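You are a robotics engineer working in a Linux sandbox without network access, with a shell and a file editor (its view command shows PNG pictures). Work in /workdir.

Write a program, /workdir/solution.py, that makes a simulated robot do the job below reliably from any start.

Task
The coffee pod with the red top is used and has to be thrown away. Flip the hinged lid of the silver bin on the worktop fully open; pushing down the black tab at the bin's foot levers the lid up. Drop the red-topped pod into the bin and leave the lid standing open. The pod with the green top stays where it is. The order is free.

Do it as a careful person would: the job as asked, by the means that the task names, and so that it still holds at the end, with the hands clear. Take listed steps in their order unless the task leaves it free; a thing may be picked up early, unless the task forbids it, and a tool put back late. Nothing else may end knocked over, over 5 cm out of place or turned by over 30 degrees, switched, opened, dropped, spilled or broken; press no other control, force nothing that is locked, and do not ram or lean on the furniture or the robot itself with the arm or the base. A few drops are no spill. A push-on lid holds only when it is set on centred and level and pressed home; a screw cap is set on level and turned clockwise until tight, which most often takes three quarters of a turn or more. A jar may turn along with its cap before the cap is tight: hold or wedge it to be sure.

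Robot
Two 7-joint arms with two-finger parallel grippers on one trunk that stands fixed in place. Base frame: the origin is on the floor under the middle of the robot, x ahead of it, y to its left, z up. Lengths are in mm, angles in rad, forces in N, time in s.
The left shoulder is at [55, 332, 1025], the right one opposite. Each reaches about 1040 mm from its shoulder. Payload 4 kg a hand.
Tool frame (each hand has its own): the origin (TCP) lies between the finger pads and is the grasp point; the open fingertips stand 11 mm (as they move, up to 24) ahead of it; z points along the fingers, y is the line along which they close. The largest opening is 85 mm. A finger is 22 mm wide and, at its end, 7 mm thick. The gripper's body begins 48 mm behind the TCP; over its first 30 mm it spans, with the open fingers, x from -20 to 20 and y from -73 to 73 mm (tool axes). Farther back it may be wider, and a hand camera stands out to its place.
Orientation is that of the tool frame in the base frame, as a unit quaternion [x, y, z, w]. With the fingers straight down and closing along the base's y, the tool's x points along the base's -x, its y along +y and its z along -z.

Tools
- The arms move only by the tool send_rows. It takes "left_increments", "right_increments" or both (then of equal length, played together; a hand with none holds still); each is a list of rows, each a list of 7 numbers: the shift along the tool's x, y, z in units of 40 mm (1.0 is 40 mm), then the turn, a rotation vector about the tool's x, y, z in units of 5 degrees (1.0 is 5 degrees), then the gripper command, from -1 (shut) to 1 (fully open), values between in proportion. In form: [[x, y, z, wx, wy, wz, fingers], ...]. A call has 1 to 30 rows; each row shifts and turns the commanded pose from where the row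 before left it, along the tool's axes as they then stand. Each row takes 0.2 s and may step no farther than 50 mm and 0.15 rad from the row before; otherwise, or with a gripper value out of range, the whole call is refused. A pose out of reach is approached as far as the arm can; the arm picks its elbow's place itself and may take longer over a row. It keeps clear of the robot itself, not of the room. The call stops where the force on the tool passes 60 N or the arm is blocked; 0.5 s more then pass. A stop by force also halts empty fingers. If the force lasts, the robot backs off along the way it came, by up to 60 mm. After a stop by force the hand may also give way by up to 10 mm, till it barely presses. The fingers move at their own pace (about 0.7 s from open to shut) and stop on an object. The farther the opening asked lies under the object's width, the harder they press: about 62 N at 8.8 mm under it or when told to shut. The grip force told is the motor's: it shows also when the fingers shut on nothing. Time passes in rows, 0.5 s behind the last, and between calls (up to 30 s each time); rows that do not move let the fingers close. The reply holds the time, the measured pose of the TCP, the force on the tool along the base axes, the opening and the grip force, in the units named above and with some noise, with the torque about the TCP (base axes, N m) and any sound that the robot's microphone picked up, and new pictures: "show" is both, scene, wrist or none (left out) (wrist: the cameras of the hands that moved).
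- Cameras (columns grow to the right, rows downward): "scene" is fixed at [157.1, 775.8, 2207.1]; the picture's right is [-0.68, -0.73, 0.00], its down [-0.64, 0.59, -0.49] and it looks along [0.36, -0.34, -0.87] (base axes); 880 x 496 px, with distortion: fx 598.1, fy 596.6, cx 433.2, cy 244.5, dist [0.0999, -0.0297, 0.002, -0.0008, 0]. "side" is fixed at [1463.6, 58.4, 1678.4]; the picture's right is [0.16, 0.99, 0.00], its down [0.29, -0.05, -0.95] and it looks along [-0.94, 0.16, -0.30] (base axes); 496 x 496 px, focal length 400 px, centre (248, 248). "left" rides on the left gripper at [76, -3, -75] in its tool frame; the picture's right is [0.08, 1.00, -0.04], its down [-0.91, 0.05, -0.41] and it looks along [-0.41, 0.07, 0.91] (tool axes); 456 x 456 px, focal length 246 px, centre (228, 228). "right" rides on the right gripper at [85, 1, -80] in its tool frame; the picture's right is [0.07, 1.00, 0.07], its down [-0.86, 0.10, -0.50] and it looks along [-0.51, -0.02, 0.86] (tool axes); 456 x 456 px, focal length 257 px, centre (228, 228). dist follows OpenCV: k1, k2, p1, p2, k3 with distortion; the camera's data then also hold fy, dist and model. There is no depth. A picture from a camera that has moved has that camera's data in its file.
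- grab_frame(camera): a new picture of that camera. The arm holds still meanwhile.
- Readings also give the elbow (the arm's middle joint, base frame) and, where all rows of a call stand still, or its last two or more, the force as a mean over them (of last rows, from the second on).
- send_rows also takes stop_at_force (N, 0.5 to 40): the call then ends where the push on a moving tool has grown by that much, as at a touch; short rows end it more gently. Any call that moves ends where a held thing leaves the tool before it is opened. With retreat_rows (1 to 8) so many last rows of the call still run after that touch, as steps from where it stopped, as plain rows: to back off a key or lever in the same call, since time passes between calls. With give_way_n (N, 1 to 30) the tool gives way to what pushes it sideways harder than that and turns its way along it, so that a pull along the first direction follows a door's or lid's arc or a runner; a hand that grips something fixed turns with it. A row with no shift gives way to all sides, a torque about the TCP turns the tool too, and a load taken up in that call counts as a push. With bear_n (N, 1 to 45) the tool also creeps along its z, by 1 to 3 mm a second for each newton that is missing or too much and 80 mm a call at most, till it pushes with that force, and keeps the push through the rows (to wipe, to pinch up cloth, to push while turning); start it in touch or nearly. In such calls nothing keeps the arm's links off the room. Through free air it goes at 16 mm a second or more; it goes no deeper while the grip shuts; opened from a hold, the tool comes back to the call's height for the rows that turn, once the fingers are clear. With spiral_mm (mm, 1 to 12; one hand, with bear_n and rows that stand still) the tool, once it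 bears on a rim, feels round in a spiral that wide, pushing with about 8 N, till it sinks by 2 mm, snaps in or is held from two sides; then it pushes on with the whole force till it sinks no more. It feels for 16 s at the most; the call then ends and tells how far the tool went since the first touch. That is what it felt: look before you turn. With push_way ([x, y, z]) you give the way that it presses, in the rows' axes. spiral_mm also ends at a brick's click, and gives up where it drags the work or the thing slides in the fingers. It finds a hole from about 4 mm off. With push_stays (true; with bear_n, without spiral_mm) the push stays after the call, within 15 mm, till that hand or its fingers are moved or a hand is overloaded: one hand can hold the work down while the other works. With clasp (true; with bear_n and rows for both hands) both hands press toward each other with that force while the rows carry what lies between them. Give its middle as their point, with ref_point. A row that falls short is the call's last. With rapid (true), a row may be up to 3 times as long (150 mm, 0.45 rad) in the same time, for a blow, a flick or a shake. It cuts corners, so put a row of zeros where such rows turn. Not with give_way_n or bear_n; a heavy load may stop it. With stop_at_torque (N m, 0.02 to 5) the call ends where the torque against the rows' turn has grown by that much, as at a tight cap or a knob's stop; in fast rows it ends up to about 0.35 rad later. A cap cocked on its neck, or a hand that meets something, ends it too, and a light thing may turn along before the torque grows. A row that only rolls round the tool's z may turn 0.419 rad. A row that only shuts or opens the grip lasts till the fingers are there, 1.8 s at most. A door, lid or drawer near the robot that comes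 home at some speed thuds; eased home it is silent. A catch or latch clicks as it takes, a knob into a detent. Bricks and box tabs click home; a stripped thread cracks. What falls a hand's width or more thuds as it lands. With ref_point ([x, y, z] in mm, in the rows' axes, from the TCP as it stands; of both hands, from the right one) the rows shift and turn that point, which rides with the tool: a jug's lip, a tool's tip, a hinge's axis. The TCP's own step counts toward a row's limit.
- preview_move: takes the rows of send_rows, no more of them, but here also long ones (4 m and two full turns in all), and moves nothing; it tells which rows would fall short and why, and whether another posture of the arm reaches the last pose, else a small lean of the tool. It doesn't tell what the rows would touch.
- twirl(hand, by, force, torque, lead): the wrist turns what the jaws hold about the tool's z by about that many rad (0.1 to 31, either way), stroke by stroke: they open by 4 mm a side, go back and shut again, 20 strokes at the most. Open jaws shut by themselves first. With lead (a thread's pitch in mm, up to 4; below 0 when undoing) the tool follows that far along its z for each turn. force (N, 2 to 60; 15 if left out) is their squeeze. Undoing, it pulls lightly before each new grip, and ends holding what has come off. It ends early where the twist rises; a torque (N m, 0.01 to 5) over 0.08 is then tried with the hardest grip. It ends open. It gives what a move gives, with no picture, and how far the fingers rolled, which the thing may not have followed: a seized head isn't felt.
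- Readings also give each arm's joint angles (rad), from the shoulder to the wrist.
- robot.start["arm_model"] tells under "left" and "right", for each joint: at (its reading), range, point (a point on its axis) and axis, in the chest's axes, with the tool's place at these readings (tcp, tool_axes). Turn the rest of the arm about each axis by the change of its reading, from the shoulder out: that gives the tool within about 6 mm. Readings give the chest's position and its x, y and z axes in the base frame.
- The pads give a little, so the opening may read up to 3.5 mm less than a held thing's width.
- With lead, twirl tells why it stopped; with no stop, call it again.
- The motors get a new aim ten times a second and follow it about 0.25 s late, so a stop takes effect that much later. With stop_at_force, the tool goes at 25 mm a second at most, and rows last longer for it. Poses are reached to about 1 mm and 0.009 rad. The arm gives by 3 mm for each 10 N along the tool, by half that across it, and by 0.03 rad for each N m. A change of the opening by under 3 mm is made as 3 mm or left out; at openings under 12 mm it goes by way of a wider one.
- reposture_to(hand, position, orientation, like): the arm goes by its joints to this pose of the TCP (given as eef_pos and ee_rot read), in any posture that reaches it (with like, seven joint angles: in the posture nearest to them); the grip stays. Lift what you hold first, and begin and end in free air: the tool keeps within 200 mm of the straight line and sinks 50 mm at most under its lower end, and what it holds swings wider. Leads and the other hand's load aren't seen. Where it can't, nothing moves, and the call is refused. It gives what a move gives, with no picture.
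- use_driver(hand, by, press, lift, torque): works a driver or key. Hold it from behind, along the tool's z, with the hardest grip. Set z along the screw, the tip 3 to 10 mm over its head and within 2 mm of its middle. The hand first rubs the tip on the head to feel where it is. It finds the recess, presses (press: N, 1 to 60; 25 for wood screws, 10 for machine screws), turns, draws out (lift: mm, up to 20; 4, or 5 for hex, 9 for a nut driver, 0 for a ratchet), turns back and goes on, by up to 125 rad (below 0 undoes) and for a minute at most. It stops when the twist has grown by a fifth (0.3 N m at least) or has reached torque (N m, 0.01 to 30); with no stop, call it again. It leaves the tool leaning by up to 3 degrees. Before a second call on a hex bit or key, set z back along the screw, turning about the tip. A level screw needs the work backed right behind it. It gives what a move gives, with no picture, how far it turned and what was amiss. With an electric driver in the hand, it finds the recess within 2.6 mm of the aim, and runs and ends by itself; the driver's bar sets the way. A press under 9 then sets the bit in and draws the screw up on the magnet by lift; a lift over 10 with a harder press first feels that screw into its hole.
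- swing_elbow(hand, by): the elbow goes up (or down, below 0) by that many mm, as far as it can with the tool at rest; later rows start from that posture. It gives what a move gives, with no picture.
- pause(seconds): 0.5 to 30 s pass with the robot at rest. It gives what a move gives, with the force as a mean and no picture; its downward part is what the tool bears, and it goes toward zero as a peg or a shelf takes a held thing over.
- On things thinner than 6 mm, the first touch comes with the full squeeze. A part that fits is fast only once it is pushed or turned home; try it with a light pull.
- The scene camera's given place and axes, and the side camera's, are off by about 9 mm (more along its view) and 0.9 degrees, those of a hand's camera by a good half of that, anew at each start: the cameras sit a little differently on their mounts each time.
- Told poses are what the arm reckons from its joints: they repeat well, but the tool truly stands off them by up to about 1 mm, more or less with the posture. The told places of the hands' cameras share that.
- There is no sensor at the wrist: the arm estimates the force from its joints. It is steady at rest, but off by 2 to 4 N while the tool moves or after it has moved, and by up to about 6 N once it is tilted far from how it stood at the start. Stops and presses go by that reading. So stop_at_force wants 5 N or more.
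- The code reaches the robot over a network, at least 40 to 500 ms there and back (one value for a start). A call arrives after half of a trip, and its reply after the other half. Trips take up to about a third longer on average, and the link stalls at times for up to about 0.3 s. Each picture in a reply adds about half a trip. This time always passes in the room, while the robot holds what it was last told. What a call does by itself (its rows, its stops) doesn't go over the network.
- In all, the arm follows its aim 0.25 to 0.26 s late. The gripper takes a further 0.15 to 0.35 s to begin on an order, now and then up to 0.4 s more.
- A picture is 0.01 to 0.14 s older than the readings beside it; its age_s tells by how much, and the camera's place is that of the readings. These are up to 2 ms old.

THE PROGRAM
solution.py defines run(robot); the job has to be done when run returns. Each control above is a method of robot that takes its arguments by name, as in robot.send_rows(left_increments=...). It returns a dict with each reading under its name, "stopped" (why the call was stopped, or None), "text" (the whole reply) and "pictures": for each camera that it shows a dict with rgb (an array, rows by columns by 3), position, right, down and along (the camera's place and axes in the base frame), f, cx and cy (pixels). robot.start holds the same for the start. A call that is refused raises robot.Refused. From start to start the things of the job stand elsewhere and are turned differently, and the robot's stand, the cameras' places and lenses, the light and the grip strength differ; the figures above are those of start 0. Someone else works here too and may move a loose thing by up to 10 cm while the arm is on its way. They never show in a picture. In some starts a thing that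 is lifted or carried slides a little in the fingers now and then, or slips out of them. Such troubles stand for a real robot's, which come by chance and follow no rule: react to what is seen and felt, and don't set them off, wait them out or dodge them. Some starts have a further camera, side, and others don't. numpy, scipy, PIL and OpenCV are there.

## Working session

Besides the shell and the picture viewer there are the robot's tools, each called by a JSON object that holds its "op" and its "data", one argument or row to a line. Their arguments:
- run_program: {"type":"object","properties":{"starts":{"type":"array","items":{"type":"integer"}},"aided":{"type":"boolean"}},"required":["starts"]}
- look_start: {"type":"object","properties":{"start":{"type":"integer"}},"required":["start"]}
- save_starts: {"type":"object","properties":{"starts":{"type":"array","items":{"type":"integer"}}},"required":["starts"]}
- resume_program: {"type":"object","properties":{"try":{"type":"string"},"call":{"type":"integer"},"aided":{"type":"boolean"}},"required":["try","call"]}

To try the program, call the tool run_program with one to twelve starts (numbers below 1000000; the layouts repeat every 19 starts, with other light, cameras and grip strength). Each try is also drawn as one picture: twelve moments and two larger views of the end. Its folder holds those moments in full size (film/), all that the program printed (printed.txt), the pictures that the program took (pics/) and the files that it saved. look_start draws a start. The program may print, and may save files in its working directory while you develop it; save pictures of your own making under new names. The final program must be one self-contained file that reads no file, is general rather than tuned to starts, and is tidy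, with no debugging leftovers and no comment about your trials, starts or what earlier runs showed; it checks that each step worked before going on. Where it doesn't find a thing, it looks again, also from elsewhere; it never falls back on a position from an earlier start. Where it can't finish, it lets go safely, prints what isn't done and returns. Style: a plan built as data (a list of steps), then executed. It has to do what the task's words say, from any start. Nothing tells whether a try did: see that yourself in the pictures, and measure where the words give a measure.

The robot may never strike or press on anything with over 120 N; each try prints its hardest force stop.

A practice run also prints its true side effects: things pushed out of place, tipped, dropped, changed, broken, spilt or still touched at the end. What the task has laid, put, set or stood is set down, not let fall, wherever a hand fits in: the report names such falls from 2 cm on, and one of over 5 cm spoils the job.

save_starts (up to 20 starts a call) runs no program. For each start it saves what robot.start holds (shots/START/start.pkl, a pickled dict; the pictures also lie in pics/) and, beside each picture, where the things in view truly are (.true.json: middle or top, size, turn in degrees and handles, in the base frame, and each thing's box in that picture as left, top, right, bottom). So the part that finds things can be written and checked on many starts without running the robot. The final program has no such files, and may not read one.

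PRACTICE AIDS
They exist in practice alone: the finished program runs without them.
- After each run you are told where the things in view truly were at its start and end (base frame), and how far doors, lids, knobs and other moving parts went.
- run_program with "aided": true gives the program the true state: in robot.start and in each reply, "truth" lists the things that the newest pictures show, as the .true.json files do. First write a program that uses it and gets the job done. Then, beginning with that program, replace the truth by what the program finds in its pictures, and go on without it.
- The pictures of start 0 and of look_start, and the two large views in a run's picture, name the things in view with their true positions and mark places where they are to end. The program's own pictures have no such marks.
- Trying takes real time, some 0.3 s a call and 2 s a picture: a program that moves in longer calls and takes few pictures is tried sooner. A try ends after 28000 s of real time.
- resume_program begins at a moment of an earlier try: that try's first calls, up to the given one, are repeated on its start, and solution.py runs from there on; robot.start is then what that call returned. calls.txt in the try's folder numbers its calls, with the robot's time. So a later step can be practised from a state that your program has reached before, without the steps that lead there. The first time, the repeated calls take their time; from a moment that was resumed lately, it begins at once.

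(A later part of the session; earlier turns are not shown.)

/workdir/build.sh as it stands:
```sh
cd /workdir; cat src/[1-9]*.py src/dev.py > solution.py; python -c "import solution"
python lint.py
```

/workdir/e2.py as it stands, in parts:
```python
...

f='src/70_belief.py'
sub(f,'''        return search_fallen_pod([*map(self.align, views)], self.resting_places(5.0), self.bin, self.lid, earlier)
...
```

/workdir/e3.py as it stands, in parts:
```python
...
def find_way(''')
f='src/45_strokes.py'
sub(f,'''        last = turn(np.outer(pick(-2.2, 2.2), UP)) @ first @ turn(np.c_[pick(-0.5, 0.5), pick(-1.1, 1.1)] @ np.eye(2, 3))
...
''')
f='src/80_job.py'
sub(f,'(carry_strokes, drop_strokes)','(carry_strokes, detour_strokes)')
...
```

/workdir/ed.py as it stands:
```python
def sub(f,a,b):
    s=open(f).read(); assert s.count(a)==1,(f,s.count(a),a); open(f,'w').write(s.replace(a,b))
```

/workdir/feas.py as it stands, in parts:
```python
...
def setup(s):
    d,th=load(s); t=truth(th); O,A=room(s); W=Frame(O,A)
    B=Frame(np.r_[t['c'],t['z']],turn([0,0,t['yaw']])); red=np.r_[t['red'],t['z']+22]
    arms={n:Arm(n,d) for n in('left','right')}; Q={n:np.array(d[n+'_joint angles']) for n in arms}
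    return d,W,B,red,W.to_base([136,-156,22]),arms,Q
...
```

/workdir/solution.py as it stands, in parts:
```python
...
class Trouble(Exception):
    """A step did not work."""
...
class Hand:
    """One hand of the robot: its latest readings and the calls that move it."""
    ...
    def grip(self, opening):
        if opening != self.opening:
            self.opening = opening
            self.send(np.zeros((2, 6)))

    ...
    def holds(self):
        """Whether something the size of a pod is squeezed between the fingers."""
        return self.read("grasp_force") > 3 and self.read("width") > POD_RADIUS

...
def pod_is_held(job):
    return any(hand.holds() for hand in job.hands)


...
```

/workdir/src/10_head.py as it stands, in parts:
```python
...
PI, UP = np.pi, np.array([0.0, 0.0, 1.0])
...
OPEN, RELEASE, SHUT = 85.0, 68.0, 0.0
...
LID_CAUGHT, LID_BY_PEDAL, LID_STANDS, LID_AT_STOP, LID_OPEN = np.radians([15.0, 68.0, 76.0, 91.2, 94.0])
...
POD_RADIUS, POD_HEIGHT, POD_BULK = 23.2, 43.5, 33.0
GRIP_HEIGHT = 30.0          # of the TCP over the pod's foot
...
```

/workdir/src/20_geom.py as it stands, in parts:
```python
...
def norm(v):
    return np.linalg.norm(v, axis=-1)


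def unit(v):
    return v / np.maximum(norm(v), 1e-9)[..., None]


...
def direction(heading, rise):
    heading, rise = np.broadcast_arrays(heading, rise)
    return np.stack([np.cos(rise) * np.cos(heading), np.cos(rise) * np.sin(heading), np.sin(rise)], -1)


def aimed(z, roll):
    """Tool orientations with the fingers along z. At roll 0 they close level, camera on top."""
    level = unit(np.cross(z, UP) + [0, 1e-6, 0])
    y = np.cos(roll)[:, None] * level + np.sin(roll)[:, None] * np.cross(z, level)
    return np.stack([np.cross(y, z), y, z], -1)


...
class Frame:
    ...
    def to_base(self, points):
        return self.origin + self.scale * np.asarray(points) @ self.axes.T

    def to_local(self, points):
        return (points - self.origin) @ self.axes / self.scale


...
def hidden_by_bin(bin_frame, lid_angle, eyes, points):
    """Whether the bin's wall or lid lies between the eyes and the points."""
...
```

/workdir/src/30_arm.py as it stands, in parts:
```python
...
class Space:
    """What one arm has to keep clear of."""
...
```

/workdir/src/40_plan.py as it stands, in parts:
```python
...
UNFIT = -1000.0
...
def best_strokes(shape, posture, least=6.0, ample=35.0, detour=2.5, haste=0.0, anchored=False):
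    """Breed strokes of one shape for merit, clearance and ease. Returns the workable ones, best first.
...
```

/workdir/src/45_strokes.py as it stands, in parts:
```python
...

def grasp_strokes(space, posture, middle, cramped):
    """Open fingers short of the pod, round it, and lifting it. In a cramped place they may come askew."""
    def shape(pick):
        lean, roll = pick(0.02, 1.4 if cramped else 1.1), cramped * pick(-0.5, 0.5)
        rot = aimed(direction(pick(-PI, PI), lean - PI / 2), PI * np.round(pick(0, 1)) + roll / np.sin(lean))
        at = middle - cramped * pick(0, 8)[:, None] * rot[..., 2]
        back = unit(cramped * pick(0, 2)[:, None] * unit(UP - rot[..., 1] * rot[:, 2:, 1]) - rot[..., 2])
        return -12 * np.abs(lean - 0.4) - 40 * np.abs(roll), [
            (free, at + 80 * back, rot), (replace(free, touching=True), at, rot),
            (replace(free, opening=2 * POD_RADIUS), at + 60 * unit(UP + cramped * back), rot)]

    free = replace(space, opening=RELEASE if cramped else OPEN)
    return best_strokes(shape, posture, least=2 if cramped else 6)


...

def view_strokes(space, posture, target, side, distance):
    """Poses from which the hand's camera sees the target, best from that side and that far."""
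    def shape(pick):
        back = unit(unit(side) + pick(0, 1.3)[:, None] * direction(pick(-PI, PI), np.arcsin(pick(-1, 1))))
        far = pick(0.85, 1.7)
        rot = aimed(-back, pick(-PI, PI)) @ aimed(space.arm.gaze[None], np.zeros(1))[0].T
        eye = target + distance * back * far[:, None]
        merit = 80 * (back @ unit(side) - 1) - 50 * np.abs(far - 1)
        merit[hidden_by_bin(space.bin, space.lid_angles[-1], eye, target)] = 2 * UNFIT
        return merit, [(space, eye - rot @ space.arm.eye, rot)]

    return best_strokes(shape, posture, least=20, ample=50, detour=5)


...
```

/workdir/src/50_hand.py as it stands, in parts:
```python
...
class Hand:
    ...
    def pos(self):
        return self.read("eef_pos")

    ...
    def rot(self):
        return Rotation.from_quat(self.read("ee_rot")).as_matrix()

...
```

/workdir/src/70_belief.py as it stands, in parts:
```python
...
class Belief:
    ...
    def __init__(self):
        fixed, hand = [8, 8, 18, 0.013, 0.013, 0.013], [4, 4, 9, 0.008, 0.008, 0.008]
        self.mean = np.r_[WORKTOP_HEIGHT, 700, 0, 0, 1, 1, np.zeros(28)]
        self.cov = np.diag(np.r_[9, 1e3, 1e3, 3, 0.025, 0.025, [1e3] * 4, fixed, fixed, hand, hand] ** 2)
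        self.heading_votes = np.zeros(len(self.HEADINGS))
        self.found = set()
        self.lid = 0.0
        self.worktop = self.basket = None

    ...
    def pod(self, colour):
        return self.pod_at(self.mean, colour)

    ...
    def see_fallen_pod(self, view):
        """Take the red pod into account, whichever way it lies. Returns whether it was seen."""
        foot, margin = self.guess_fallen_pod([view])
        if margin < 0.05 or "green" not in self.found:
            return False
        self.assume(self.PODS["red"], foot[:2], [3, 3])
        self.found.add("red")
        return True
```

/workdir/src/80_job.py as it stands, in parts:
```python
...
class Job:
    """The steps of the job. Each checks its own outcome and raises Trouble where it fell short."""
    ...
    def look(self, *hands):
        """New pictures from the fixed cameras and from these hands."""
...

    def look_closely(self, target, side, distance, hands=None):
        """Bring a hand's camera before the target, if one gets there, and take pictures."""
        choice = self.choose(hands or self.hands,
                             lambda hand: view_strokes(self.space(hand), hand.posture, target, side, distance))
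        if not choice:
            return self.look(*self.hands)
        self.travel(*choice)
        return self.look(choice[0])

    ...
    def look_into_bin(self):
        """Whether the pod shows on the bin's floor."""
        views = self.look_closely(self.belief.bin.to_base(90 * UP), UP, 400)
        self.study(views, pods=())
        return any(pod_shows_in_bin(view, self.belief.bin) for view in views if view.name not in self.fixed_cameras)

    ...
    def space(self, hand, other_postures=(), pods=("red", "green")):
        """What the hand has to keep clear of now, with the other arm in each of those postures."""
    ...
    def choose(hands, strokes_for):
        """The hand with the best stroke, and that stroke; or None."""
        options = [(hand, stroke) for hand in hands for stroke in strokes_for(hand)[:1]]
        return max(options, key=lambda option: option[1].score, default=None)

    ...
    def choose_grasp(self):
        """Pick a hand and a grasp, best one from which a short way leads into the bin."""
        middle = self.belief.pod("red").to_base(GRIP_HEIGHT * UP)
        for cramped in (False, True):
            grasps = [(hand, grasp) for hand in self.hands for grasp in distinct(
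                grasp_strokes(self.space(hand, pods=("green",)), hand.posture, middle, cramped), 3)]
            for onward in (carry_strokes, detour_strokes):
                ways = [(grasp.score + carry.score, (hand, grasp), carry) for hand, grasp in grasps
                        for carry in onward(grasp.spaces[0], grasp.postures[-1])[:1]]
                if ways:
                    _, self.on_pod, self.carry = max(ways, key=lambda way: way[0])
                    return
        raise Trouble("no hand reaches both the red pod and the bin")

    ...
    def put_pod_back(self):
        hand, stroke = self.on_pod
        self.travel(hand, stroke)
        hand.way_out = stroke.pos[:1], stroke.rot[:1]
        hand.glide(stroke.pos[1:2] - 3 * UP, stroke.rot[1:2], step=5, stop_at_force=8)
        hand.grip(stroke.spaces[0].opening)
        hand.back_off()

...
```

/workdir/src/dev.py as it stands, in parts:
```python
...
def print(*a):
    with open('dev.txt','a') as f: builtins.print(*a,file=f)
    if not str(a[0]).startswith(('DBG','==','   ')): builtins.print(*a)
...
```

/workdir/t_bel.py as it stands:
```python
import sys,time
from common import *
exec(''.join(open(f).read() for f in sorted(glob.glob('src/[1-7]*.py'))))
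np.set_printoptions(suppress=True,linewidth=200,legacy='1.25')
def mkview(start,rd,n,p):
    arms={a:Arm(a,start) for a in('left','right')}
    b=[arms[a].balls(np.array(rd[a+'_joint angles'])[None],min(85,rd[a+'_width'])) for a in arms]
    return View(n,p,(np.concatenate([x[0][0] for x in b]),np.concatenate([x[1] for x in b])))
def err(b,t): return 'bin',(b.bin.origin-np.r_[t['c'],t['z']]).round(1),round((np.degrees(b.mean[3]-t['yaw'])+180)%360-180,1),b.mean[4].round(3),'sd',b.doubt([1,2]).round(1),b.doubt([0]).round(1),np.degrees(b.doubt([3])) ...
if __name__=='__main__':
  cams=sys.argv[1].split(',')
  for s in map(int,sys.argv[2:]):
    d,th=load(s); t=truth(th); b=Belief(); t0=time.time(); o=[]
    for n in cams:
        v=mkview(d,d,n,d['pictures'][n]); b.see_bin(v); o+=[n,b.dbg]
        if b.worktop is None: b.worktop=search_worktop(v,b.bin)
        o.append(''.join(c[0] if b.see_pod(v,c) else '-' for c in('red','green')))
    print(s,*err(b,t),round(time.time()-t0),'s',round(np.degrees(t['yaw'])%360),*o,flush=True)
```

```bash
cd /workdir && for s in 240 244; do echo ---- $s; grep -v "study\|   lid\|fallen" runs/017_start$s/dev.txt | cut -c1-170 | sed -n '14,200p'; done; cat t_209.py
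```

```text
---- 240
DBG lid None None [-0.4  0.4  0.1] [0.1 2.7 2.8]
== push_lid t=85.2 cpu=1.7 bin [727.4 252.4 924. ] 156.3 1.001 sd 2.8 lid 94.0 red [869.1  85.8] ['bin', 'green', 'heading', 'red'] [304. 117. 312. 129.] [('right', 35), 
== let_go t=89.8 cpu=0.0 bin [727.4 252.4 924. ] 156.3 1.001 sd 2.8 lid 94.0 red [869.1  85.8] ['bin', 'green', 'heading', 'red'] [304. 117. 312. 129.] [('right', 35), ('
== check_lid t=89.8 cpu=1.2 bin [727.5 252.4 924. ] 156.3 1.001 sd 2.8 lid 94.5 red [869.1  85.7] ['bin', 'green', 'heading', 'red'] [304. 117. 312. 129.] [('right', 35),
== find_pod t=89.8 cpu=1.0 bin [727.5 252.4 924. ] 156.3 1.001 sd 2.8 lid 94.5 red [869.2  85.6] ['bin', 'green', 'heading', 'red'] [304. 117. 312. 129.] [('right', 35), 
== choose_grasp t=89.8 cpu=17.2 bin [727.5 252.4 924. ] 156.3 1.001 sd 2.8 lid 94.5 red [869.2  85.6] ['bin', 'green', 'heading', 'red'] [304. 117. 312. 129.] [('right', 
harness: belief shifted [-58. -46.   0.]
   travel left [ 135.  638. 1160.] 169 t=118.6 cpu=0.2 
   travel right [828.  28. 992.] 32 t=140.9 cpu=0.5 
== pick_up_pod t=140.9 cpu=2.5 bin [727.8 251.8 923.8] 156.3 1.002 sd 2.6 lid 94.5 red [869.1  85.1] ['bin', 'green', 'heading', 'red'] [304. 117. 312. 129.] [('right', 3
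pick_up_pod: it doesn't stand where it was seen before
== let_go t=140.9 cpu=0.0 bin [727.8 251.8 923.8] 156.3 1.002 sd 2.6 lid 94.5 red [869.1  85.1] ['bin', 'green', 'heading', 'red'] [304. 117. 312. 129.] [('right', 35), (
== find_pod t=140.9 cpu=1.6 bin [727.8 251.9 923.8] 156.3 1.002 sd 2.6 lid 94.5 red [869.1  85.1] ['bin', 'green', 'heading', 'red'] [304. 117. 312. 129.] [('right', 35),
== choose_grasp t=140.9 cpu=21.6 bin [727.8 251.9 923.8] 156.3 1.002 sd 2.6 lid 94.5 red [869.1  85.1] ['bin', 'green', 'heading', 'red'] [304. 117. 312. 129.] [('right',
   travel right [828.  28. 992.] 38 t=169.0 cpu=0.0 
DBG grip 38.4 44.5 28.3
== pick_up_pod t=179.9 cpu=1.5 bin [727.8 251.9 923.8] 156.3 1.002 sd 2.6 lid 94.5 red [869.1  85. ] ['bin', 'green', 'heading', 'red'] [304. 117. 312. 129.] [('right', 3
harness: let fall from [ 831.   59. 1100.]
DBG carried 12 [-0.36  0.28 -0.14  0.04 -0.27 -0.1   0.52] [ 131.  -130.2 -229.7]
DBG grip 33.4 33.1 0.2
DBG grip 28.4 28.1 0.1
== drop_pod t=188.5 cpu=0.0 bin [727.8 251.9 923.8] 156.3 1.002 sd 2.6 lid 94.5 red [869.1  85. ] ['bin', 'green', 'heading', 'red'] [304. 117. 312. 129.] [('right', 35),
drop_pod: the pod is not in the fingers
== let_go t=188.5 cpu=0.0 bin [727.8 251.9 923.8] 156.3 1.002 sd 2.6 lid 94.5 red [869.1  85. ] ['bin', 'green', 'heading', 'red'] [304. 117. 312. 129.] [('right', 35), (
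== let_go t=188.5 cpu=0.0 bin [727.8 251.9 923.8] 156.3 1.002 sd 2.6 lid 94.5 red [869.1  85. ] ['bin', 'green', 'heading', 'red'] [304. 117. 312. 129.] [('right', 35), (
TRUE pod [913.0, -136.0, 943.0]
   travel right [ 808. -248. 1098.] 54 t=196.0 cpu=0.0 
== find_pod t=196.0 cpu=5.3 bin [726.8 252.1 924. ] 156.2 1.0 sd 2.3 lid 94.5 red [ 909.5 -134. ] ['bin', 'green', 'heading', 'red'] [304. 117. 312. 129.] [('right', 35),
== choose_grasp t=196.0 cpu=17.6 bin [726.8 252.1 924. ] 156.2 1.0 sd 2.3 lid 94.5 red [ 909.5 -134. ] ['bin', 'green', 'heading', 'red'] [304. 117. 312. 129.] [('right',
   travel right [ 859. -158. 1011.] 45 t=220.9 cpu=0.0 
DBG grip 38.4 56.3 61.0
== pick_up_pod t=231.0 cpu=1.6 bin [726.8 252.1 924. ] 156.2 1.0 sd 2.3 lid 94.5 red [ 913.7 -134.8] ['bin', 'green', 'heading', 'red'] [304. 117. 312. 129.] [('right', 3
harness: let fall from [ 890. -121. 1053.]
DBG carried 12 [-0.54  0.31  0.03 -0.03 -0.25 -0.21  0.17] [ 202.4 -329.3 -278. ]
DBG grip 33.4 33.7 0.1
DBG grip 28.4 28.8 0.1
== drop_pod t=238.7 cpu=0.0 bin [726.8 252.1 924. ] 156.2 1.0 sd 2.3 lid 94.5 red [ 913.7 -134.8] ['bin', 'green', 'heading', 'red'] [304. 117. 312. 129.] [('right', 35),
drop_pod: the pod is not in the fingers
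== let_go t=238.7 cpu=0.0 bin [726.8 252.1 924. ] 156.2 1.0 sd 2.3 lid 94.5 red [ 913.7 -134.8] ['bin', 'green', 'heading', 'red'] [304. 117. 312. 129.] [('right', 35), (
== let_go t=238.7 cpu=0.0 bin [726.8 252.1 924. ] 156.2 1.0 sd 2.3 lid 94.5 red [ 913.7 -134.8] ['bin', 'green', 'heading', 'red'] [304. 117. 312. 129.] [('right', 35), (
TRUE pod [788.0, -104.0, 943.0]
   travel left [ 541.  458. 1135.] 59 t=250.9 cpu=0.3 
   travel right [ 590.  117. 1263.] 45 t=259.9 cpu=0.1 
DBG inbin False [0.17 0.27]
   travel right [ 837. -258. 1097.] 50 t=266.7 cpu=0.0 
   travel right [ 704. -171. 1129.] 64 t=272.4 cpu=0.0 
== find_pod t=272.4 cpu=13.7 bin [726.9 251.8 923.9] 156.2 1.001 sd 1.8 lid 94.5 red [ 787.1 -103.6] ['bin', 'green', 'heading', 'red'] [304. 117. 312. 129.] [('right', 3
== choose_grasp t=272.4 cpu=17.8 bin [726.9 251.8 923.9] 156.2 1.001 sd 1.8 lid 94.5 red [ 787.1 -103.6] ['bin', 'green', 'heading', 'red'] [304. 117. 312. 129.] [('right
   travel right [ 364. -516. 1244.] 176 t=297.6 cpu=0.0 
   travel left [ 739.  -84. 1014.] 40 t=311.3 cpu=0.2 
DBG grip 38.4 41.9 18.0
DBG grip 33.4 41.9 44.7
== pick_up_pod t=323.1 cpu=2.4 bin [726.9 251.8 923.9] 156.2 1.001 sd 1.8 lid 94.5 red [ 789.3 -102.4] ['bin', 'green', 'heading', 'red'] [304. 117. 312. 129.] [('right',
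DBG carried 12 [ 0.23  0.09 -0.09 -0.1   0.05  0.12 -0.11] [ -38.2 -174.6  -29.4]
DBG grip 28.4 28.1 0.1
== drop_pod t=328.7 cpu=0.0 bin [726.9 251.8 923.9] 156.2 1.001 sd 1.8 lid 94.5 red [ 789.3 -102.4] ['bin', 'green', 'heading', 'red'] [304. 117. 312. 129.] [('right', 35
drop_pod: the pod is not in the fingers
== let_go t=328.7 cpu=0.0 bin [726.9 251.8 923.9] 156.2 1.001 sd 1.8 lid 94.5 red [ 789.3 -102.4] ['bin', 'green', 'heading', 'red'] [304. 117. 312. 129.] [('right', 35),
== let_go t=328.7 cpu=0.0 bin [726.9 251.8 923.9] 156.2 1.001 sd 1.8 lid 94.5 red [ 789.3 -102.4] ['bin', 'green', 'heading', 'red'] [304. 117. 312. 129.] [('right', 35),
TRUE pod [1005.0, 388.0, 943.0]
   travel left [ 535.  403. 1146.] 62 t=341.0 cpu=0.1 
   travel left [ 589.  247. 1342.] 54 t=350.8 cpu=0.1 
DBG inbin False [0.22 0.68]
   travel right [ 760. -172. 1099.] 56 t=358.7 cpu=0.0 
   travel right [ 729. -268. 1126.] 64 t=365.0 cpu=0.0 
   travel left [ 828.  430. 1134.] 8 t=376.4 cpu=0.2 
== find_pod t=376.4 cpu=19.0 bin [726.9 252.9 923.5] 156.3 1.001 sd 1.0 lid 94.5 red [996.7 394.3] ['bin', 'green', 'heading', 'red'] [304. 117. 312. 129.] [('right', 35)
== choose_grasp t=376.4 cpu=18.4 bin [726.9 252.9 923.5] 156.3 1.001 sd 1.0 lid 94.5 red [996.7 394.3] ['bin', 'green', 'heading', 'red'] [304. 117. 312. 129.] [('right',
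   travel left [932. 406. 999.] 6 t=406.7 cpu=0.2 
DBG grip 38.4 48.8 53.0
== pick_up_pod t=417.6 cpu=1.9 bin [726.9 252.9 923.5] 156.3 1.001 sd 1.0 lid 94.5 red [1003.1  390.1] ['bin', 'green', 'heading', 'red'] [304. 117. 312. 129.] [('right',
DBG carried 2 [-0.01  0.01 -0.02 -0.02  0.01  0.01 -0.  ] [ 0.7 -0.3  2.3]
TRUE pod [699.0, 261.0, 1322.0]
DBG drop 46.4 39.3
DBG heard True
== drop_pod t=433.7 cpu=1.0 bin [726.9 252.9 923.5] 156.3 1.001 sd 1.0 lid 94.0 red [1003.1  390.1] ['bin', 'green', 'heading', 'red'] [304. 117. 312. 129.] [('right', 35
   travel left [ 602.  304. 1338.] 58 t=436.2 cpu=0.0 
TRUE pod [729.0, 220.0, 970.0]
DBG inbin True [1.35 0.68]
== check_pod t=436.2 cpu=1.7 bin [726.9 252.9 923.5] 156.3 1.001 sd 1.0 lid 94.0 red [1003.1  390.1] ['bin', 'green', 'heading', 'red'] [304. 117. 312. 129.] [('right', 3
   travel left [ 125.  632. 1169.] 175 t=443.0 cpu=0.1 
== clear_hands t=443.0 cpu=0.5 bin [726.9 252.9 923.5] 156.3 1.001 sd 1.0 lid 94.0 red [1003.1  390.1] ['bin', 'green', 'heading', 'red'] [304. 117. 312. 129.] [('right',
== check_lid t=443.0 cpu=1.4 bin [726.9 252.9 923.5] 156.3 1.001 sd 1.0 lid 94.0 red [1003.1  390.1] ['bin', 'green', 'heading', 'red'] [304. 117. 312. 129.] [('right', 3
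---- 244
== push_lid t=65.5 cpu=1.6 bin [610.3 337.8 915. ] 238.8 0.995 sd 2.2 lid 94.0 red [770.6  72.7] ['bin', 'green', 'heading', 'red'] [212.  97. 368. 253.] [('right', 40), 
== let_go t=69.6 cpu=0.0 bin [610.3 337.8 915. ] 238.8 0.995 sd 2.2 lid 94.0 red [770.6  72.7] ['bin', 'green', 'heading', 'red'] [212.  97. 368. 253.] [('right', 40), ('
== check_lid t=69.6 cpu=0.8 bin [610.3 337.9 915. ] 238.8 0.995 sd 2.2 lid 94.5 red [770.7  72.7] ['bin', 'green', 'heading', 'red'] [212.  97. 368. 253.] [('right', 40),
== find_pod t=69.6 cpu=0.5 bin [610.4 337.9 915.1] 238.8 0.995 sd 2.2 lid 94.5 red [770.8  72.9] ['bin', 'green', 'heading', 'red'] [212.  97. 368. 253.] [('right', 40), 
== choose_grasp t=69.6 cpu=15.9 bin [610.4 337.9 915.1] 238.8 0.995 sd 2.2 lid 94.5 red [770.8  72.9] ['bin', 'green', 'heading', 'red'] [212.  97. 368. 253.] [('right', 
harness: belief shifted [39.  5.  0.]
   travel right [ 374. -387. 1146.] 176 t=91.9 cpu=0.0 
   travel left [ 740.   83. 1019.] 47 t=100.0 cpu=0.2 
== pick_up_pod t=100.0 cpu=1.2 bin [610.5 337.3 914.9] 238.8 0.998 sd 2.0 lid 94.5 red [770.  69.] ['bin', 'green', 'heading', 'red'] [212.  97. 368. 253.] [('right', 40)
pick_up_pod: it doesn't stand where it was seen before
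== let_go t=100.0 cpu=0.0 bin [610.5 337.3 914.9] 238.8 0.998 sd 2.0 lid 94.5 red [770.  69.] ['bin', 'green', 'heading', 'red'] [212.  97. 368. 253.] [('right', 40), ('l
== find_pod t=100.0 cpu=0.7 bin [610.5 337.2 914.9] 238.8 0.998 sd 2.0 lid 94.5 red [770.  69.] ['bin', 'green', 'heading', 'red'] [212.  97. 368. 253.] [('right', 40), (
== choose_grasp t=100.0 cpu=15.9 bin [610.5 337.2 914.9] 238.8 0.998 sd 2.0 lid 94.5 red [770.  69.] ['bin', 'green', 'heading', 'red'] [212.  97. 368. 253.] [('right', 4
   travel left [ 742.   80. 1020.] 52 t=118.7 cpu=0.0 
DBG grip 38.4 47.6 45.9
== pick_up_pod t=127.3 cpu=0.8 bin [610.5 337.3 914.8] 238.8 0.998 sd 2.0 lid 94.5 red [770.1  68.9] ['bin', 'green', 'heading', 'red'] [212.  97. 368. 253.] [('right', 4
harness: let fall from [ 693.   72. 1154.]
DBG carried 12 [ 0.29  0.46 -0.18 -0.22  0.14 -0.1  -0.22] [ 107.9 -270.1 -172.1]
DBG grip 33.4 33.6 0.0
DBG grip 28.4 28.4 0.0
== drop_pod t=134.7 cpu=0.0 bin [610.5 337.3 914.8] 238.8 0.998 sd 2.0 lid 94.5 red [770.1  68.9] ['bin', 'green', 'heading', 'red'] [212.  97. 368. 253.] [('right', 40),
drop_pod: the pod is not in the fingers
== let_go t=134.7 cpu=0.0 bin [610.5 337.3 914.8] 238.8 0.998 sd 2.0 lid 94.5 red [770.1  68.9] ['bin', 'green', 'heading', 'red'] [212.  97. 368. 253.] [('right', 40), (
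== let_go t=134.7 cpu=0.0 bin [610.5 337.3 914.8] 238.8 0.998 sd 2.0 lid 94.5 red [770.1  68.9] ['bin', 'green', 'heading', 'red'] [212.  97. 368. 253.] [('right', 40), (
TRUE pod [814.0, 340.0, 940.0]
   travel left [ 122.  635. 1184.] 158 t=149.3 cpu=0.4 
   travel right [ 749.  174. 1070.] 24 t=157.9 cpu=0.8 
== find_pod t=157.9 cpu=5.6 bin [610.3 337.  914.9] 238.8 0.997 sd 1.6 lid 94.5 red [816.9 332.1] ['bin', 'green', 'heading', 'red'] [212.  97. 368. 253.] [('right', 40),
== choose_grasp t=157.9 cpu=19.0 bin [610.3 337.  914.9] 238.8 0.997 sd 1.6 lid 94.5 red [816.9 332.1] ['bin', 'green', 'heading', 'red'] [212.  97. 368. 253.] [('right',
   travel right [ 355. -624. 1149.] 173 t=187.4 cpu=0.3 
   travel left [ 808.  282. 1008.] -19 t=201.4 cpu=0.4 
DBG grip 38.4 49.2 60.0
== pick_up_pod t=211.8 cpu=2.2 bin [610.3 337.  914.9] 238.8 0.997 sd 1.6 lid 94.5 red [815.5 338.7] ['bin', 'green', 'heading', 'red'] [212.  97. 368. 253.] [('right', 4
DBG grip 33.4 34.0 0.0
DBG grip 28.4 28.8 0.0
== drop_pod t=216.0 cpu=0.0 bin [610.3 337.  914.9] 238.8 0.997 sd 1.6 lid 94.5 red [815.5 338.7] ['bin', 'green', 'heading', 'red'] [212.  97. 368. 253.] [('right', 40),
drop_pod: the pod is not in the fingers
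== let_go t=216.0 cpu=0.0 bin [610.3 337.  914.9] 238.8 0.997 sd 1.6 lid 94.5 red [815.5 338.7] ['bin', 'green', 'heading', 'red'] [212.  97. 368. 253.] [('right', 40), (
== let_go t=216.0 cpu=0.0 bin [610.3 337.  914.9] 238.8 0.997 sd 1.6 lid 94.5 red [815.5 338.7] ['bin', 'green', 'heading', 'red'] [212.  97. 368. 253.] [('right', 40), (
TRUE pod [756.0, 179.0, 940.0]
   travel left [ 676.  115. 1122.] 59 t=222.5 cpu=0.1 
== find_pod t=222.5 cpu=4.2 bin [610.4 336.8 914.8] 238.8 0.998 sd 1.6 lid 94.5 red [756.8 178.8] ['bin', 'green', 'heading', 'red'] [212.  97. 368. 253.] [('right', 40),
== choose_grasp t=222.5 cpu=18.1 bin [610.4 336.8 914.8] 238.8 0.998 sd 1.6 lid 94.5 red [756.8 178.8] ['bin', 'green', 'heading', 'red'] [212.  97. 368. 253.] [('right',
   travel left [ 120.  620. 1123.] 151 t=252.2 cpu=0.3 
   travel right [732. 122. 996.] 41 t=262.7 cpu=0.2 
DBG grip 38.4 46.0 38.5
== pick_up_pod t=272.3 cpu=2.1 bin [611.2 336.3 913.4] 238.7 1.002 sd 1.4 lid 94.5 red [758.2 176.2] ['bin', 'green', 'heading', 'red'] [212.  97. 368. 253.] [('right', 4
harness: let fall from [ 752.  173. 1025.]
DBG carried 12 [-0.45  0.38 -0.23 -0.08 -0.14  0.22  0.63] [ 160.4 -129.5 -294.3]
DBG grip 33.4 33.6 0.1
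DBG grip 28.4 28.4 0.2
== drop_pod t=279.0 cpu=0.0 bin [611.2 336.3 913.4] 238.7 1.002 sd 1.4 lid 94.5 red [758.2 176.2] ['bin', 'green', 'heading', 'red'] [212.  97. 368. 253.] [('right', 40),
drop_pod: the pod is not in the fingers
== let_go t=279.0 cpu=0.0 bin [611.2 336.3 913.4] 238.7 1.002 sd 1.4 lid 94.5 red [758.2 176.2] ['bin', 'green', 'heading', 'red'] [212.  97. 368. 253.] [('right', 40), (
== let_go t=279.0 cpu=0.0 bin [611.2 336.3 913.4] 238.7 1.002 sd 1.4 lid 94.5 red [758.2 176.2] ['bin', 'green', 'heading', 'red'] [212.  97. 368. 253.] [('right', 40), (
TRUE pod [848.0, 80.0, 938.0]
   travel right [ 766.  -10. 1112.] 50 t=285.5 cpu=0.0 
== find_pod t=285.5 cpu=4.5 bin [611.6 336.7 913. ] 238.8 1.003 sd 1.3 lid 94.5 red [850.   77.8] ['bin', 'green', 'heading', 'red'] [212.  97. 368. 253.] [('right', 40),
== choose_grasp t=285.5 cpu=18.1 bin [611.6 336.7 913. ] 238.8 1.003 sd 1.3 lid 94.5 red [850.   77.8] ['bin', 'green', 'heading', 'red'] [212.  97. 368. 253.] [('right',
   travel right [ 379. -554. 1145.] 176 t=312.9 cpu=0.2 
   travel left [ 802.   82. 1009.] 43 t=325.6 cpu=0.2 
DBG grip 38.4 40.8 16.4
DBG grip 33.4 40.8 35.3
== pick_up_pod t=336.7 cpu=2.0 bin [611.6 336.7 913. ] 238.8 1.003 sd 1.3 lid 94.5 red [848.6  78.4] ['bin', 'green', 'heading', 'red'] [212.  97. 368. 253.] [('right', 4
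DBG carried 12 [-0.24  0.34 -0.37 -0.09 -0.36 -0.38  0.66] [ 147.3 -225.3 -173.6]
DBG grip 28.4 28.8 0.1
== drop_pod t=340.4 cpu=0.0 bin [611.6 336.7 913. ] 238.8 1.003 sd 1.3 lid 94.5 red [848.6  78.4] ['bin', 'green', 'heading', 'red'] [212.  97. 368. 253.] [('right', 40),
drop_pod: the pod is not in the fingers
== let_go t=340.4 cpu=0.0 bin [611.6 336.7 913. ] 238.8 1.003 sd 1.3 lid 94.5 red [848.6  78.4] ['bin', 'green', 'heading', 'red'] [212.  97. 368. 253.] [('right', 40), (
== let_go t=340.4 cpu=0.0 bin [611.6 336.7 913. ] 238.8 1.003 sd 1.3 lid 94.5 red [848.6  78.4] ['bin', 'green', 'heading', 'red'] [212.  97. 368. 253.] [('right', 40), (
TRUE pod [854.0, 163.0, 938.0]
== find_pod t=340.4 cpu=1.2 bin [611.6 336.7 913. ] 238.8 1.003 sd 1.3 lid 94.5 red [857.7 162.2] ['bin', 'green', 'heading', 'red'] [212.  97. 368. 253.] [('right', 40),
== choose_grasp t=340.4 cpu=19.5 bin [611.6 336.7 913. ] 238.8 1.003 sd 1.3 lid 94.5 red [857.7 162.2] ['bin', 'green', 'heading', 'red'] [212.  97. 368. 253.] [('right',
   travel left [ 809.  148. 1006.] 47 t=364.3 cpu=0.0 
DBG grip 38.4 46.0 36.3
== pick_up_pod t=373.0 cpu=1.3 bin [611.6 336.7 913. ] 238.8 1.003 sd 1.3 lid 94.5 red [856.  161.2] ['bin', 'green', 'heading', 'red'] [212.  97. 368. 253.] [('right', 4
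DBG carried 12 [ 0.01  0.    0.01 -0.01 -0.    0.01 -0.  ] [0.7 0.8 0.3]
TRUE pod [601.0, 340.0, 1321.0]
DBG drop 44.4 27.3
DBG heard True
== drop_pod t=386.4 cpu=0.6 bin [611.6 336.7 913. ] 238.8 1.003 sd 1.3 lid 95.0 red [856.  161.2] ['bin', 'green', 'heading', 'red'] [212.  97. 368. 253.] [('right', 40),
   travel left [ 552.  339. 1308.] 61 t=389.8 cpu=0.0 
TRUE pod [638.0, 297.0, 962.0]
DBG inbin True [1.03 0.68]
== check_pod t=389.8 cpu=1.4 bin [611.6 336.7 913. ] 238.8 1.003 sd 1.3 lid 95.0 red [856.  161.2] ['bin', 'green', 'heading', 'red'] [212.  97. 368. 253.] [('right', 40)
   travel left [ 122.  638. 1108.] 160 t=396.8 cpu=0.2 
== clear_hands t=396.8 cpu=0.6 bin [611.6 336.7 913. ] 238.8 1.003 sd 1.3 lid 95.0 red [856.  161.2] ['bin', 'green', 'heading', 'red'] [212.  97. 368. 253.] [('right', 4
== check_lid t=396.8 cpu=1.0 bin [611.6 336.7 913. ] 238.8 1.003 sd 1.3 lid 94.5 red [856.  161.2] ['bin', 'green', 'heading', 'red'] [212.  97. 368. 253.] [('right', 40)
import sys
from t_bel import *
st,LOG=pickle.load(open(sys.argv[1]+'/log.pkl','rb'))
t0,t1=float(sys.argv[2]),float(sys.argv[3]); P=np.array(eval(sys.argv[4]),float)
ims=[]
for k,L in enumerate(LOG):
    if not t0<=L['rd']['t']<=t1: continue
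    for n,p in L['pics']:
        if n in('left','right'):
            im=p['rgb'].copy(); uv=proj({a:(np.array(b) if isinstance(b,list) else b) for a,b in p.items()},P[None])[0]
            if abs(uv).max()<2000: cv2.circle(im,tuple(np.int32(uv)),40,(0,0,255),1)
            cv2.putText(im,f"{k} t={L['rd']['t']}",(5,20),0,0.6,(255,0,255),2); ims.append(im)
sheet(ims[:12],4,'v/a.png'); print(len(ims))
```

```bash
cd /workdir && python - <<'E'
from ed import sub
sub('src/45_strokes.py','''def grasp_strokes(space, posture, middle, cramped):''','''def grasp_strokes(space, posture, foot, fallen, cramped):''')
sub('src/45_strokes.py','''        at = middle - cramped * pick(0, 8)[:, None] * rot[..., 2]
''','''        at = foot + (POD_HEIGHT / 2 if fallen else GRIP_HEIGHT) * UP - (8 if fallen or cramped else 0) * rot[..., 2]
''')
sub('src/80_job.py','''        middle = self.belief.pod("red").to_base(GRIP_HEIGHT * UP)
''','''        foot, fallen = self.belief.pod("red").origin, self.belief.pod_fallen
''')
sub('src/80_job.py','''hand.posture, middle, cramped), 3)]''','''hand.posture, foot, fallen, cramped), 3)]''')
sub('src/70_belief.py','''        self.lid = 0.0
        self.worktop''','''        self.lid, self.pod_fallen = 0.0, False
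        self.worktop''')
sub('src/70_belief.py','''        self.found.add("red")
        return True''','''        self.found.add("red")
        self.pod_fallen = True
        return True''')
E
grep -n GRIP_HEIGHT src/*.py; cat feas4.py | head -40
```

```text
src/10_head.py:24:GRIP_HEIGHT = 30.0          # of the TCP over the pod's foot
src/45_strokes.py:80:        at = foot + (POD_HEIGHT / 2 if fallen else GRIP_HEIGHT) * UP - (8 if fallen or cramped else 0) * rot[..., 2]
from t_bel import *
from feas import setup
for s in map(int,sys.argv[1:]):
    d,W,B,red,green,arms,Q=setup(s); out=[];t0=time.time()
    K=(np.array([320,185,0.]),np.array([356,229,0.])); P=red+8*UP
    print(s,'bin',W.to_local(B.origin).round(),'pod',W.to_local(P).round(),B.to_local(P).round())
    for n in arms:
        o=arms['left' if n=='right' else 'right']
        op=Space(arms[n],W,K,B,(LID_OPEN,),(np.array([green,o.shoulder]),np.array([34,110])))
        for g in distinct(grasp_strokes(op,Q[n],P,False),3):
            res=[]
            for dr in distinct(drop_strokes(op,g.postures[-1]),4):
              for m in (30,20):
                way=find_way(dr.spaces[0],g.postures[-1],dr.postures[0],m)
                if way:
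                    pos,rot=arms[n].pose(np.concatenate([between(a,b) for a,b in zip(way,way[1:])]))
                    res.append((norm(np.diff(pos,axis=0)).sum(),dr,pos,rot))
            res.sort(key=lambda r:r[0])
            if res:
                L,dr,pos,rot=res[0]
                print(' ',n,round(g.score),[round(r[0]) for r in res],'turn',(turn_between(rot[0],rot[-1])).round(1),'z0',rot[0][:,2].round(1),'z1',rot[-1][:,2].round(1),'dq',(dr.postures[0]-g.postures[-1]).round(1),B.to_local(pos[::len(pos)//6]).round().tolist(),round(time.time()-t0),flush=True)
```

```bash
cd /workdir && cat > feas5.py <<'E'
from t_bel import *
from feas import setup
def view2(space, posture, target, side, distance, askance=0.0):
    def shape(pick):
        back = unit(unit(side) + pick(0, 1.3)[:, None] * direction(pick(-PI, PI), np.arcsin(pick(-1, 1))))
        far = pick(0.85, 1.7)
        off = askance*pick(0,1)
        gaze = unit(space.arm.gaze + off[:,None]*direction(pick(-PI,PI),0.))
        rot = aimed(-back, pick(-PI, PI)) @ np.swapaxes(aimed(gaze, 0*off),1,2)
        eye = target + distance * back * far[:, None]
        merit = W8 * (back @ unit(side) - 1) - 50 * np.abs(far - 1) - 20*off
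        merit[hidden_by_bin(space.bin, space.lid_angles[-1], eye, target)] = 2 * UNFIT
        return merit, [(space, eye - rot @ space.arm.eye, rot)]
    return best_strokes(shape, posture, least=20, ample=50, detour=5)
for s in map(int,sys.argv[1:]):
    d,W,B,red,green,arms,Q=setup(s); out=[];t0=time.time()
    K=(np.array([320,185,0.]),np.array([356,229,0.]))
    for W8,ask in((80,0),(400,0),(400,.5)):
      res=[]
      for rep in range(3):
        best=None
        for n in arms:
            o=arms['left' if n=='right' else 'right']
            op=Space(arms[n],W,K,B,(LID_OPEN,),(np.array([green,o.shoulder]),np.array([34,110])),opening=RELEASE)
            for st in view2(op,Q[n],B.to_base(90*UP),UP,400,ask)[:1]:
                if not best or st.score>best[0]: best=(st.score,n,B.to_local(st.pos[0]+st.rot[0]@arms[n].eye))
        res.append(best and (best[1][0],round(norm(best[2][:2])),round(best[2][2])))
      print(s,W8,ask,res,flush=True)
E
OMP_NUM_THREADS=1 python feas5.py 3 4 5 7 11 0 12 15
```

```text
3 80 0 [('l', 175, 461), ('l', 173, 465), ('l', 174, 456)]
3 400 0 [('l', 133, 510), ('l', 137, 507), ('l', 134, 511)]
3 400 0.5 [('l', 60, 514), ('l', 60, 517), ('l', 70, 524)]
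4 80 0 [('l', 176, 458), ('l', 171, 451), ('l', 171, 451)]
4 400 0 [('l', 131, 508), ('l', 129, 507), ('l', 127, 508)]
4 400 0.5 [('l', 30, 497), ('l', 129, 518), ('l', 41, 502)]
5 80 0 [('r', 177, 468), ('r', 178, 461), ('r', 163, 477)]
5 400 0 [('r', 142, 502), ('r', 150, 515), ('r', 140, 504)]
5 400 0.5 [('l', 114, 527), ('r', 88, 532), ('r', 68, 515)]
7 80 0 [('l', 171, 452), ('l', 171, 458), ('l', 173, 451)]
7 400 0 [('l', 157, 486), ('l', 159, 498), ('l', 157, 490)]
7 400 0.5 [('l', 115, 524), ('l', 72, 514), ('l', 117, 526)]
11 80 0 [('r', 153, 496), ('r', 151, 501), ('r', 175, 456)]
11 400 0 [('r', 149, 501), ('r', 153, 503), ('r', 154, 509)]
11 400 0.5 [('r', 109, 532), ('r', 129, 520), ('r', 114, 534)]
0 80 0 [('l', 142, 501), ('l', 130, 505), ('l', 153, 497)]
0 400 0 [('l', 31, 501), ('l', 67, 516), ('l', 23, 496)]
0 400 0.5 [('l', 26, 502), ('l', 1, 490), ('l', 23, 501)]
12 80 0 [('l', 123, 521), ('l', 137, 517), ('l', 146, 514)]
12 400 0 [('l', 99, 523), ('l', 101, 526), ('l', 95, 524)]
12 400 0.5 [('l', 32, 502), ('l', 12, 492), ('l', 16, 494)]
15 80 0 [('l', 169, 462), ('l', 167, 463), ('l', 162, 472)]
15 400 0 [('l', 114, 515), ('l', 112, 512), ('l', 120, 512)]
15 400 0.5 [('l', 32, 507), ('l', 7, 480), ('l', 13, 495)]
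```

```bash
cd /workdir && python - <<'E'
from ed import sub
sub('feas5.py','''        off = askance*pick(0,1)
        gaze = unit(space.arm.gaze + off[:,None]*direction(pick(-PI,PI),0.))
''','''        offs = askance*np.c_[pick(0,.5),pick(-1,1),0*far]; off=norm(offs)
        gaze = unit(space.arm.gaze + offs)
''')
sub('feas5.py','((80,0),(400,0),(400,.5))','((400,.45),)')
E
OMP_NUM_THREADS=1 python feas5.py 3 4 5 7 11 0 12 15
```

```text
3 400 0.45 [('l', 140, 489), ('l', 121, 518), ('l', 118, 515)]
4 400 0.45 [('l', 127, 513), ('l', 145, 503), ('l', 133, 505)]
5 400 0.45 [('r', 141, 506), ('r', 138, 508), ('r', 141, 478)]
7 400 0.45 [('l', 153, 488), ('l', 156, 466), ('l', 145, 475)]
11 400 0.45 [('r', 150, 504), ('r', 152, 492), ('r', 155, 457)]
0 400 0.45 [('l', 6, 489), ('l', 4, 484), ('l', 6, 490)]
12 400 0.45 [('l', 106, 525), ('l', 116, 534), ('l', 107, 522)]
15 400 0.45 [('l', 108, 517), ('l', 95, 520), ('l', 131, 499)]
```

```bash
cd /workdir && python - <<'E'
from ed import sub
sub('feas5.py','''np.c_[pick(0,.5),pick(-1,1),0*far]''','''np.c_[pick(-.55,0),0*far,0*far]''')
E
OMP_NUM_THREADS=1 python feas5.py 3 4 5 7 11 0 12 15
```

```text
3 400 0.45 [('l', 110, 525), ('l', 122, 529), ('l', 110, 530)]
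4 400 0.45 [('l', 94, 523), ('l', 108, 524), ('l', 84, 521)]
5 400 0.45 [('r', 133, 522), ('l', 116, 521), ('r', 123, 528)]
7 400 0.45 [('l', 155, 503), ('l', 152, 507), ('l', 152, 510)]
11 400 0.45 [('r', 137, 520), ('r', 132, 522), ('r', 134, 522)]
0 400 0.45 [('l', 16, 492), ('l', 17, 483), ('l', 22, 498)]
12 400 0.45 [('l', 68, 524), ('l', 46, 517), ('l', 49, 513)]
15 400 0.45 [('l', 91, 523), ('l', 80, 526), ('l', 84, 525)]
```

```bash
cd /workdir && python - <<'E'
from ed import sub
sub('src/45_strokes.py','''def view_strokes(space, posture, target, side, distance):
    """Poses from which the hand's camera sees the target, best from that side and that far."""''','''def view_strokes(space, posture, target, side, distance, strictness):
    """Poses from which the hand's camera sees the target, best from that far and, more or less strictly, that side."""''')
sub('src/45_strokes.py','merit = 80 * (back','merit = strictness * (back')
sub('src/80_job.py','''    def look_closely(self, target, side, distance, hands=None):''','''    def look_closely(self, target, side, distance, hands=None, strictness=80):''')
sub('src/80_job.py','''        choice = self.choose(hands or self.hands,
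                             lambda hand: view_strokes(self.space(hand), hand.posture, target, side, distance))''','''        choice = self.choose(hands or self.hands, lambda hand: view_strokes(
            self.space(hand), hand.posture, target, side, distance, strictness))''')
sub('src/80_job.py','to_base(90 * UP), UP, 400)','to_base(90 * UP), UP, 400, strictness=400)')
E
cat > src/exp6.py <<'E'

# practice harness: one let-fall (tests the grip on a lying pod), then a made-up "lid has shut" (tests put_pod_back)
_run6=run
def run(robot):
    rng=np.random.default_rng(int(robot.start['pictures']['scene']['rgb'].sum()))
    left=[int(rng.random()<0.6)]; TR={}
    class R:
        start=robot.start
        def __getattr__(s,k): return getattr(robot,k)
        def grab_frame(s,camera):
            r=robot.grab_frame(camera=camera); t=r.get('truth') or []; t=t.get('things',t) if isinstance(t,dict) else t
            for x in t:
                if x['name']=='dark roast pod' and norm(np.array(x['centre'])-TR.get('p',0))>3: TR['p']=np.array(x['centre']); print('TRUE pod',x['centre'],x.get('tilt'))
            return r
    sd=Hand.send
    def send(h,rows,**o):
        if h.holds() and left[0] and len(rows)>12:
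            left[0]-=1; sd(h,rows[:1]); o=h.opening; h.grip(60.); h.grip(o); print("harness: let fall from",h.pos.round()); return "left the tool"
        return sd(h,rows,**o)
    Hand.send=send
    once=[1]; adj=Job.adjusted
    def adjusted(job,stroke,old,new):
        if once[0] and pod_is_held(job):
            once[0]=0; job.belief.lid=LID_OPEN; print('harness: putting back'); job.put_pod_back(); job.look(); raise Trouble('harness')
        return adj(job,stroke,old,new)
    Job.adjusted=adjusted
    _run6(R())
E
sh build.sh; cat src/exp6.py >> solution.py
```

```text
undefined set() unused set()
long [1218, 1233, 1673]
```

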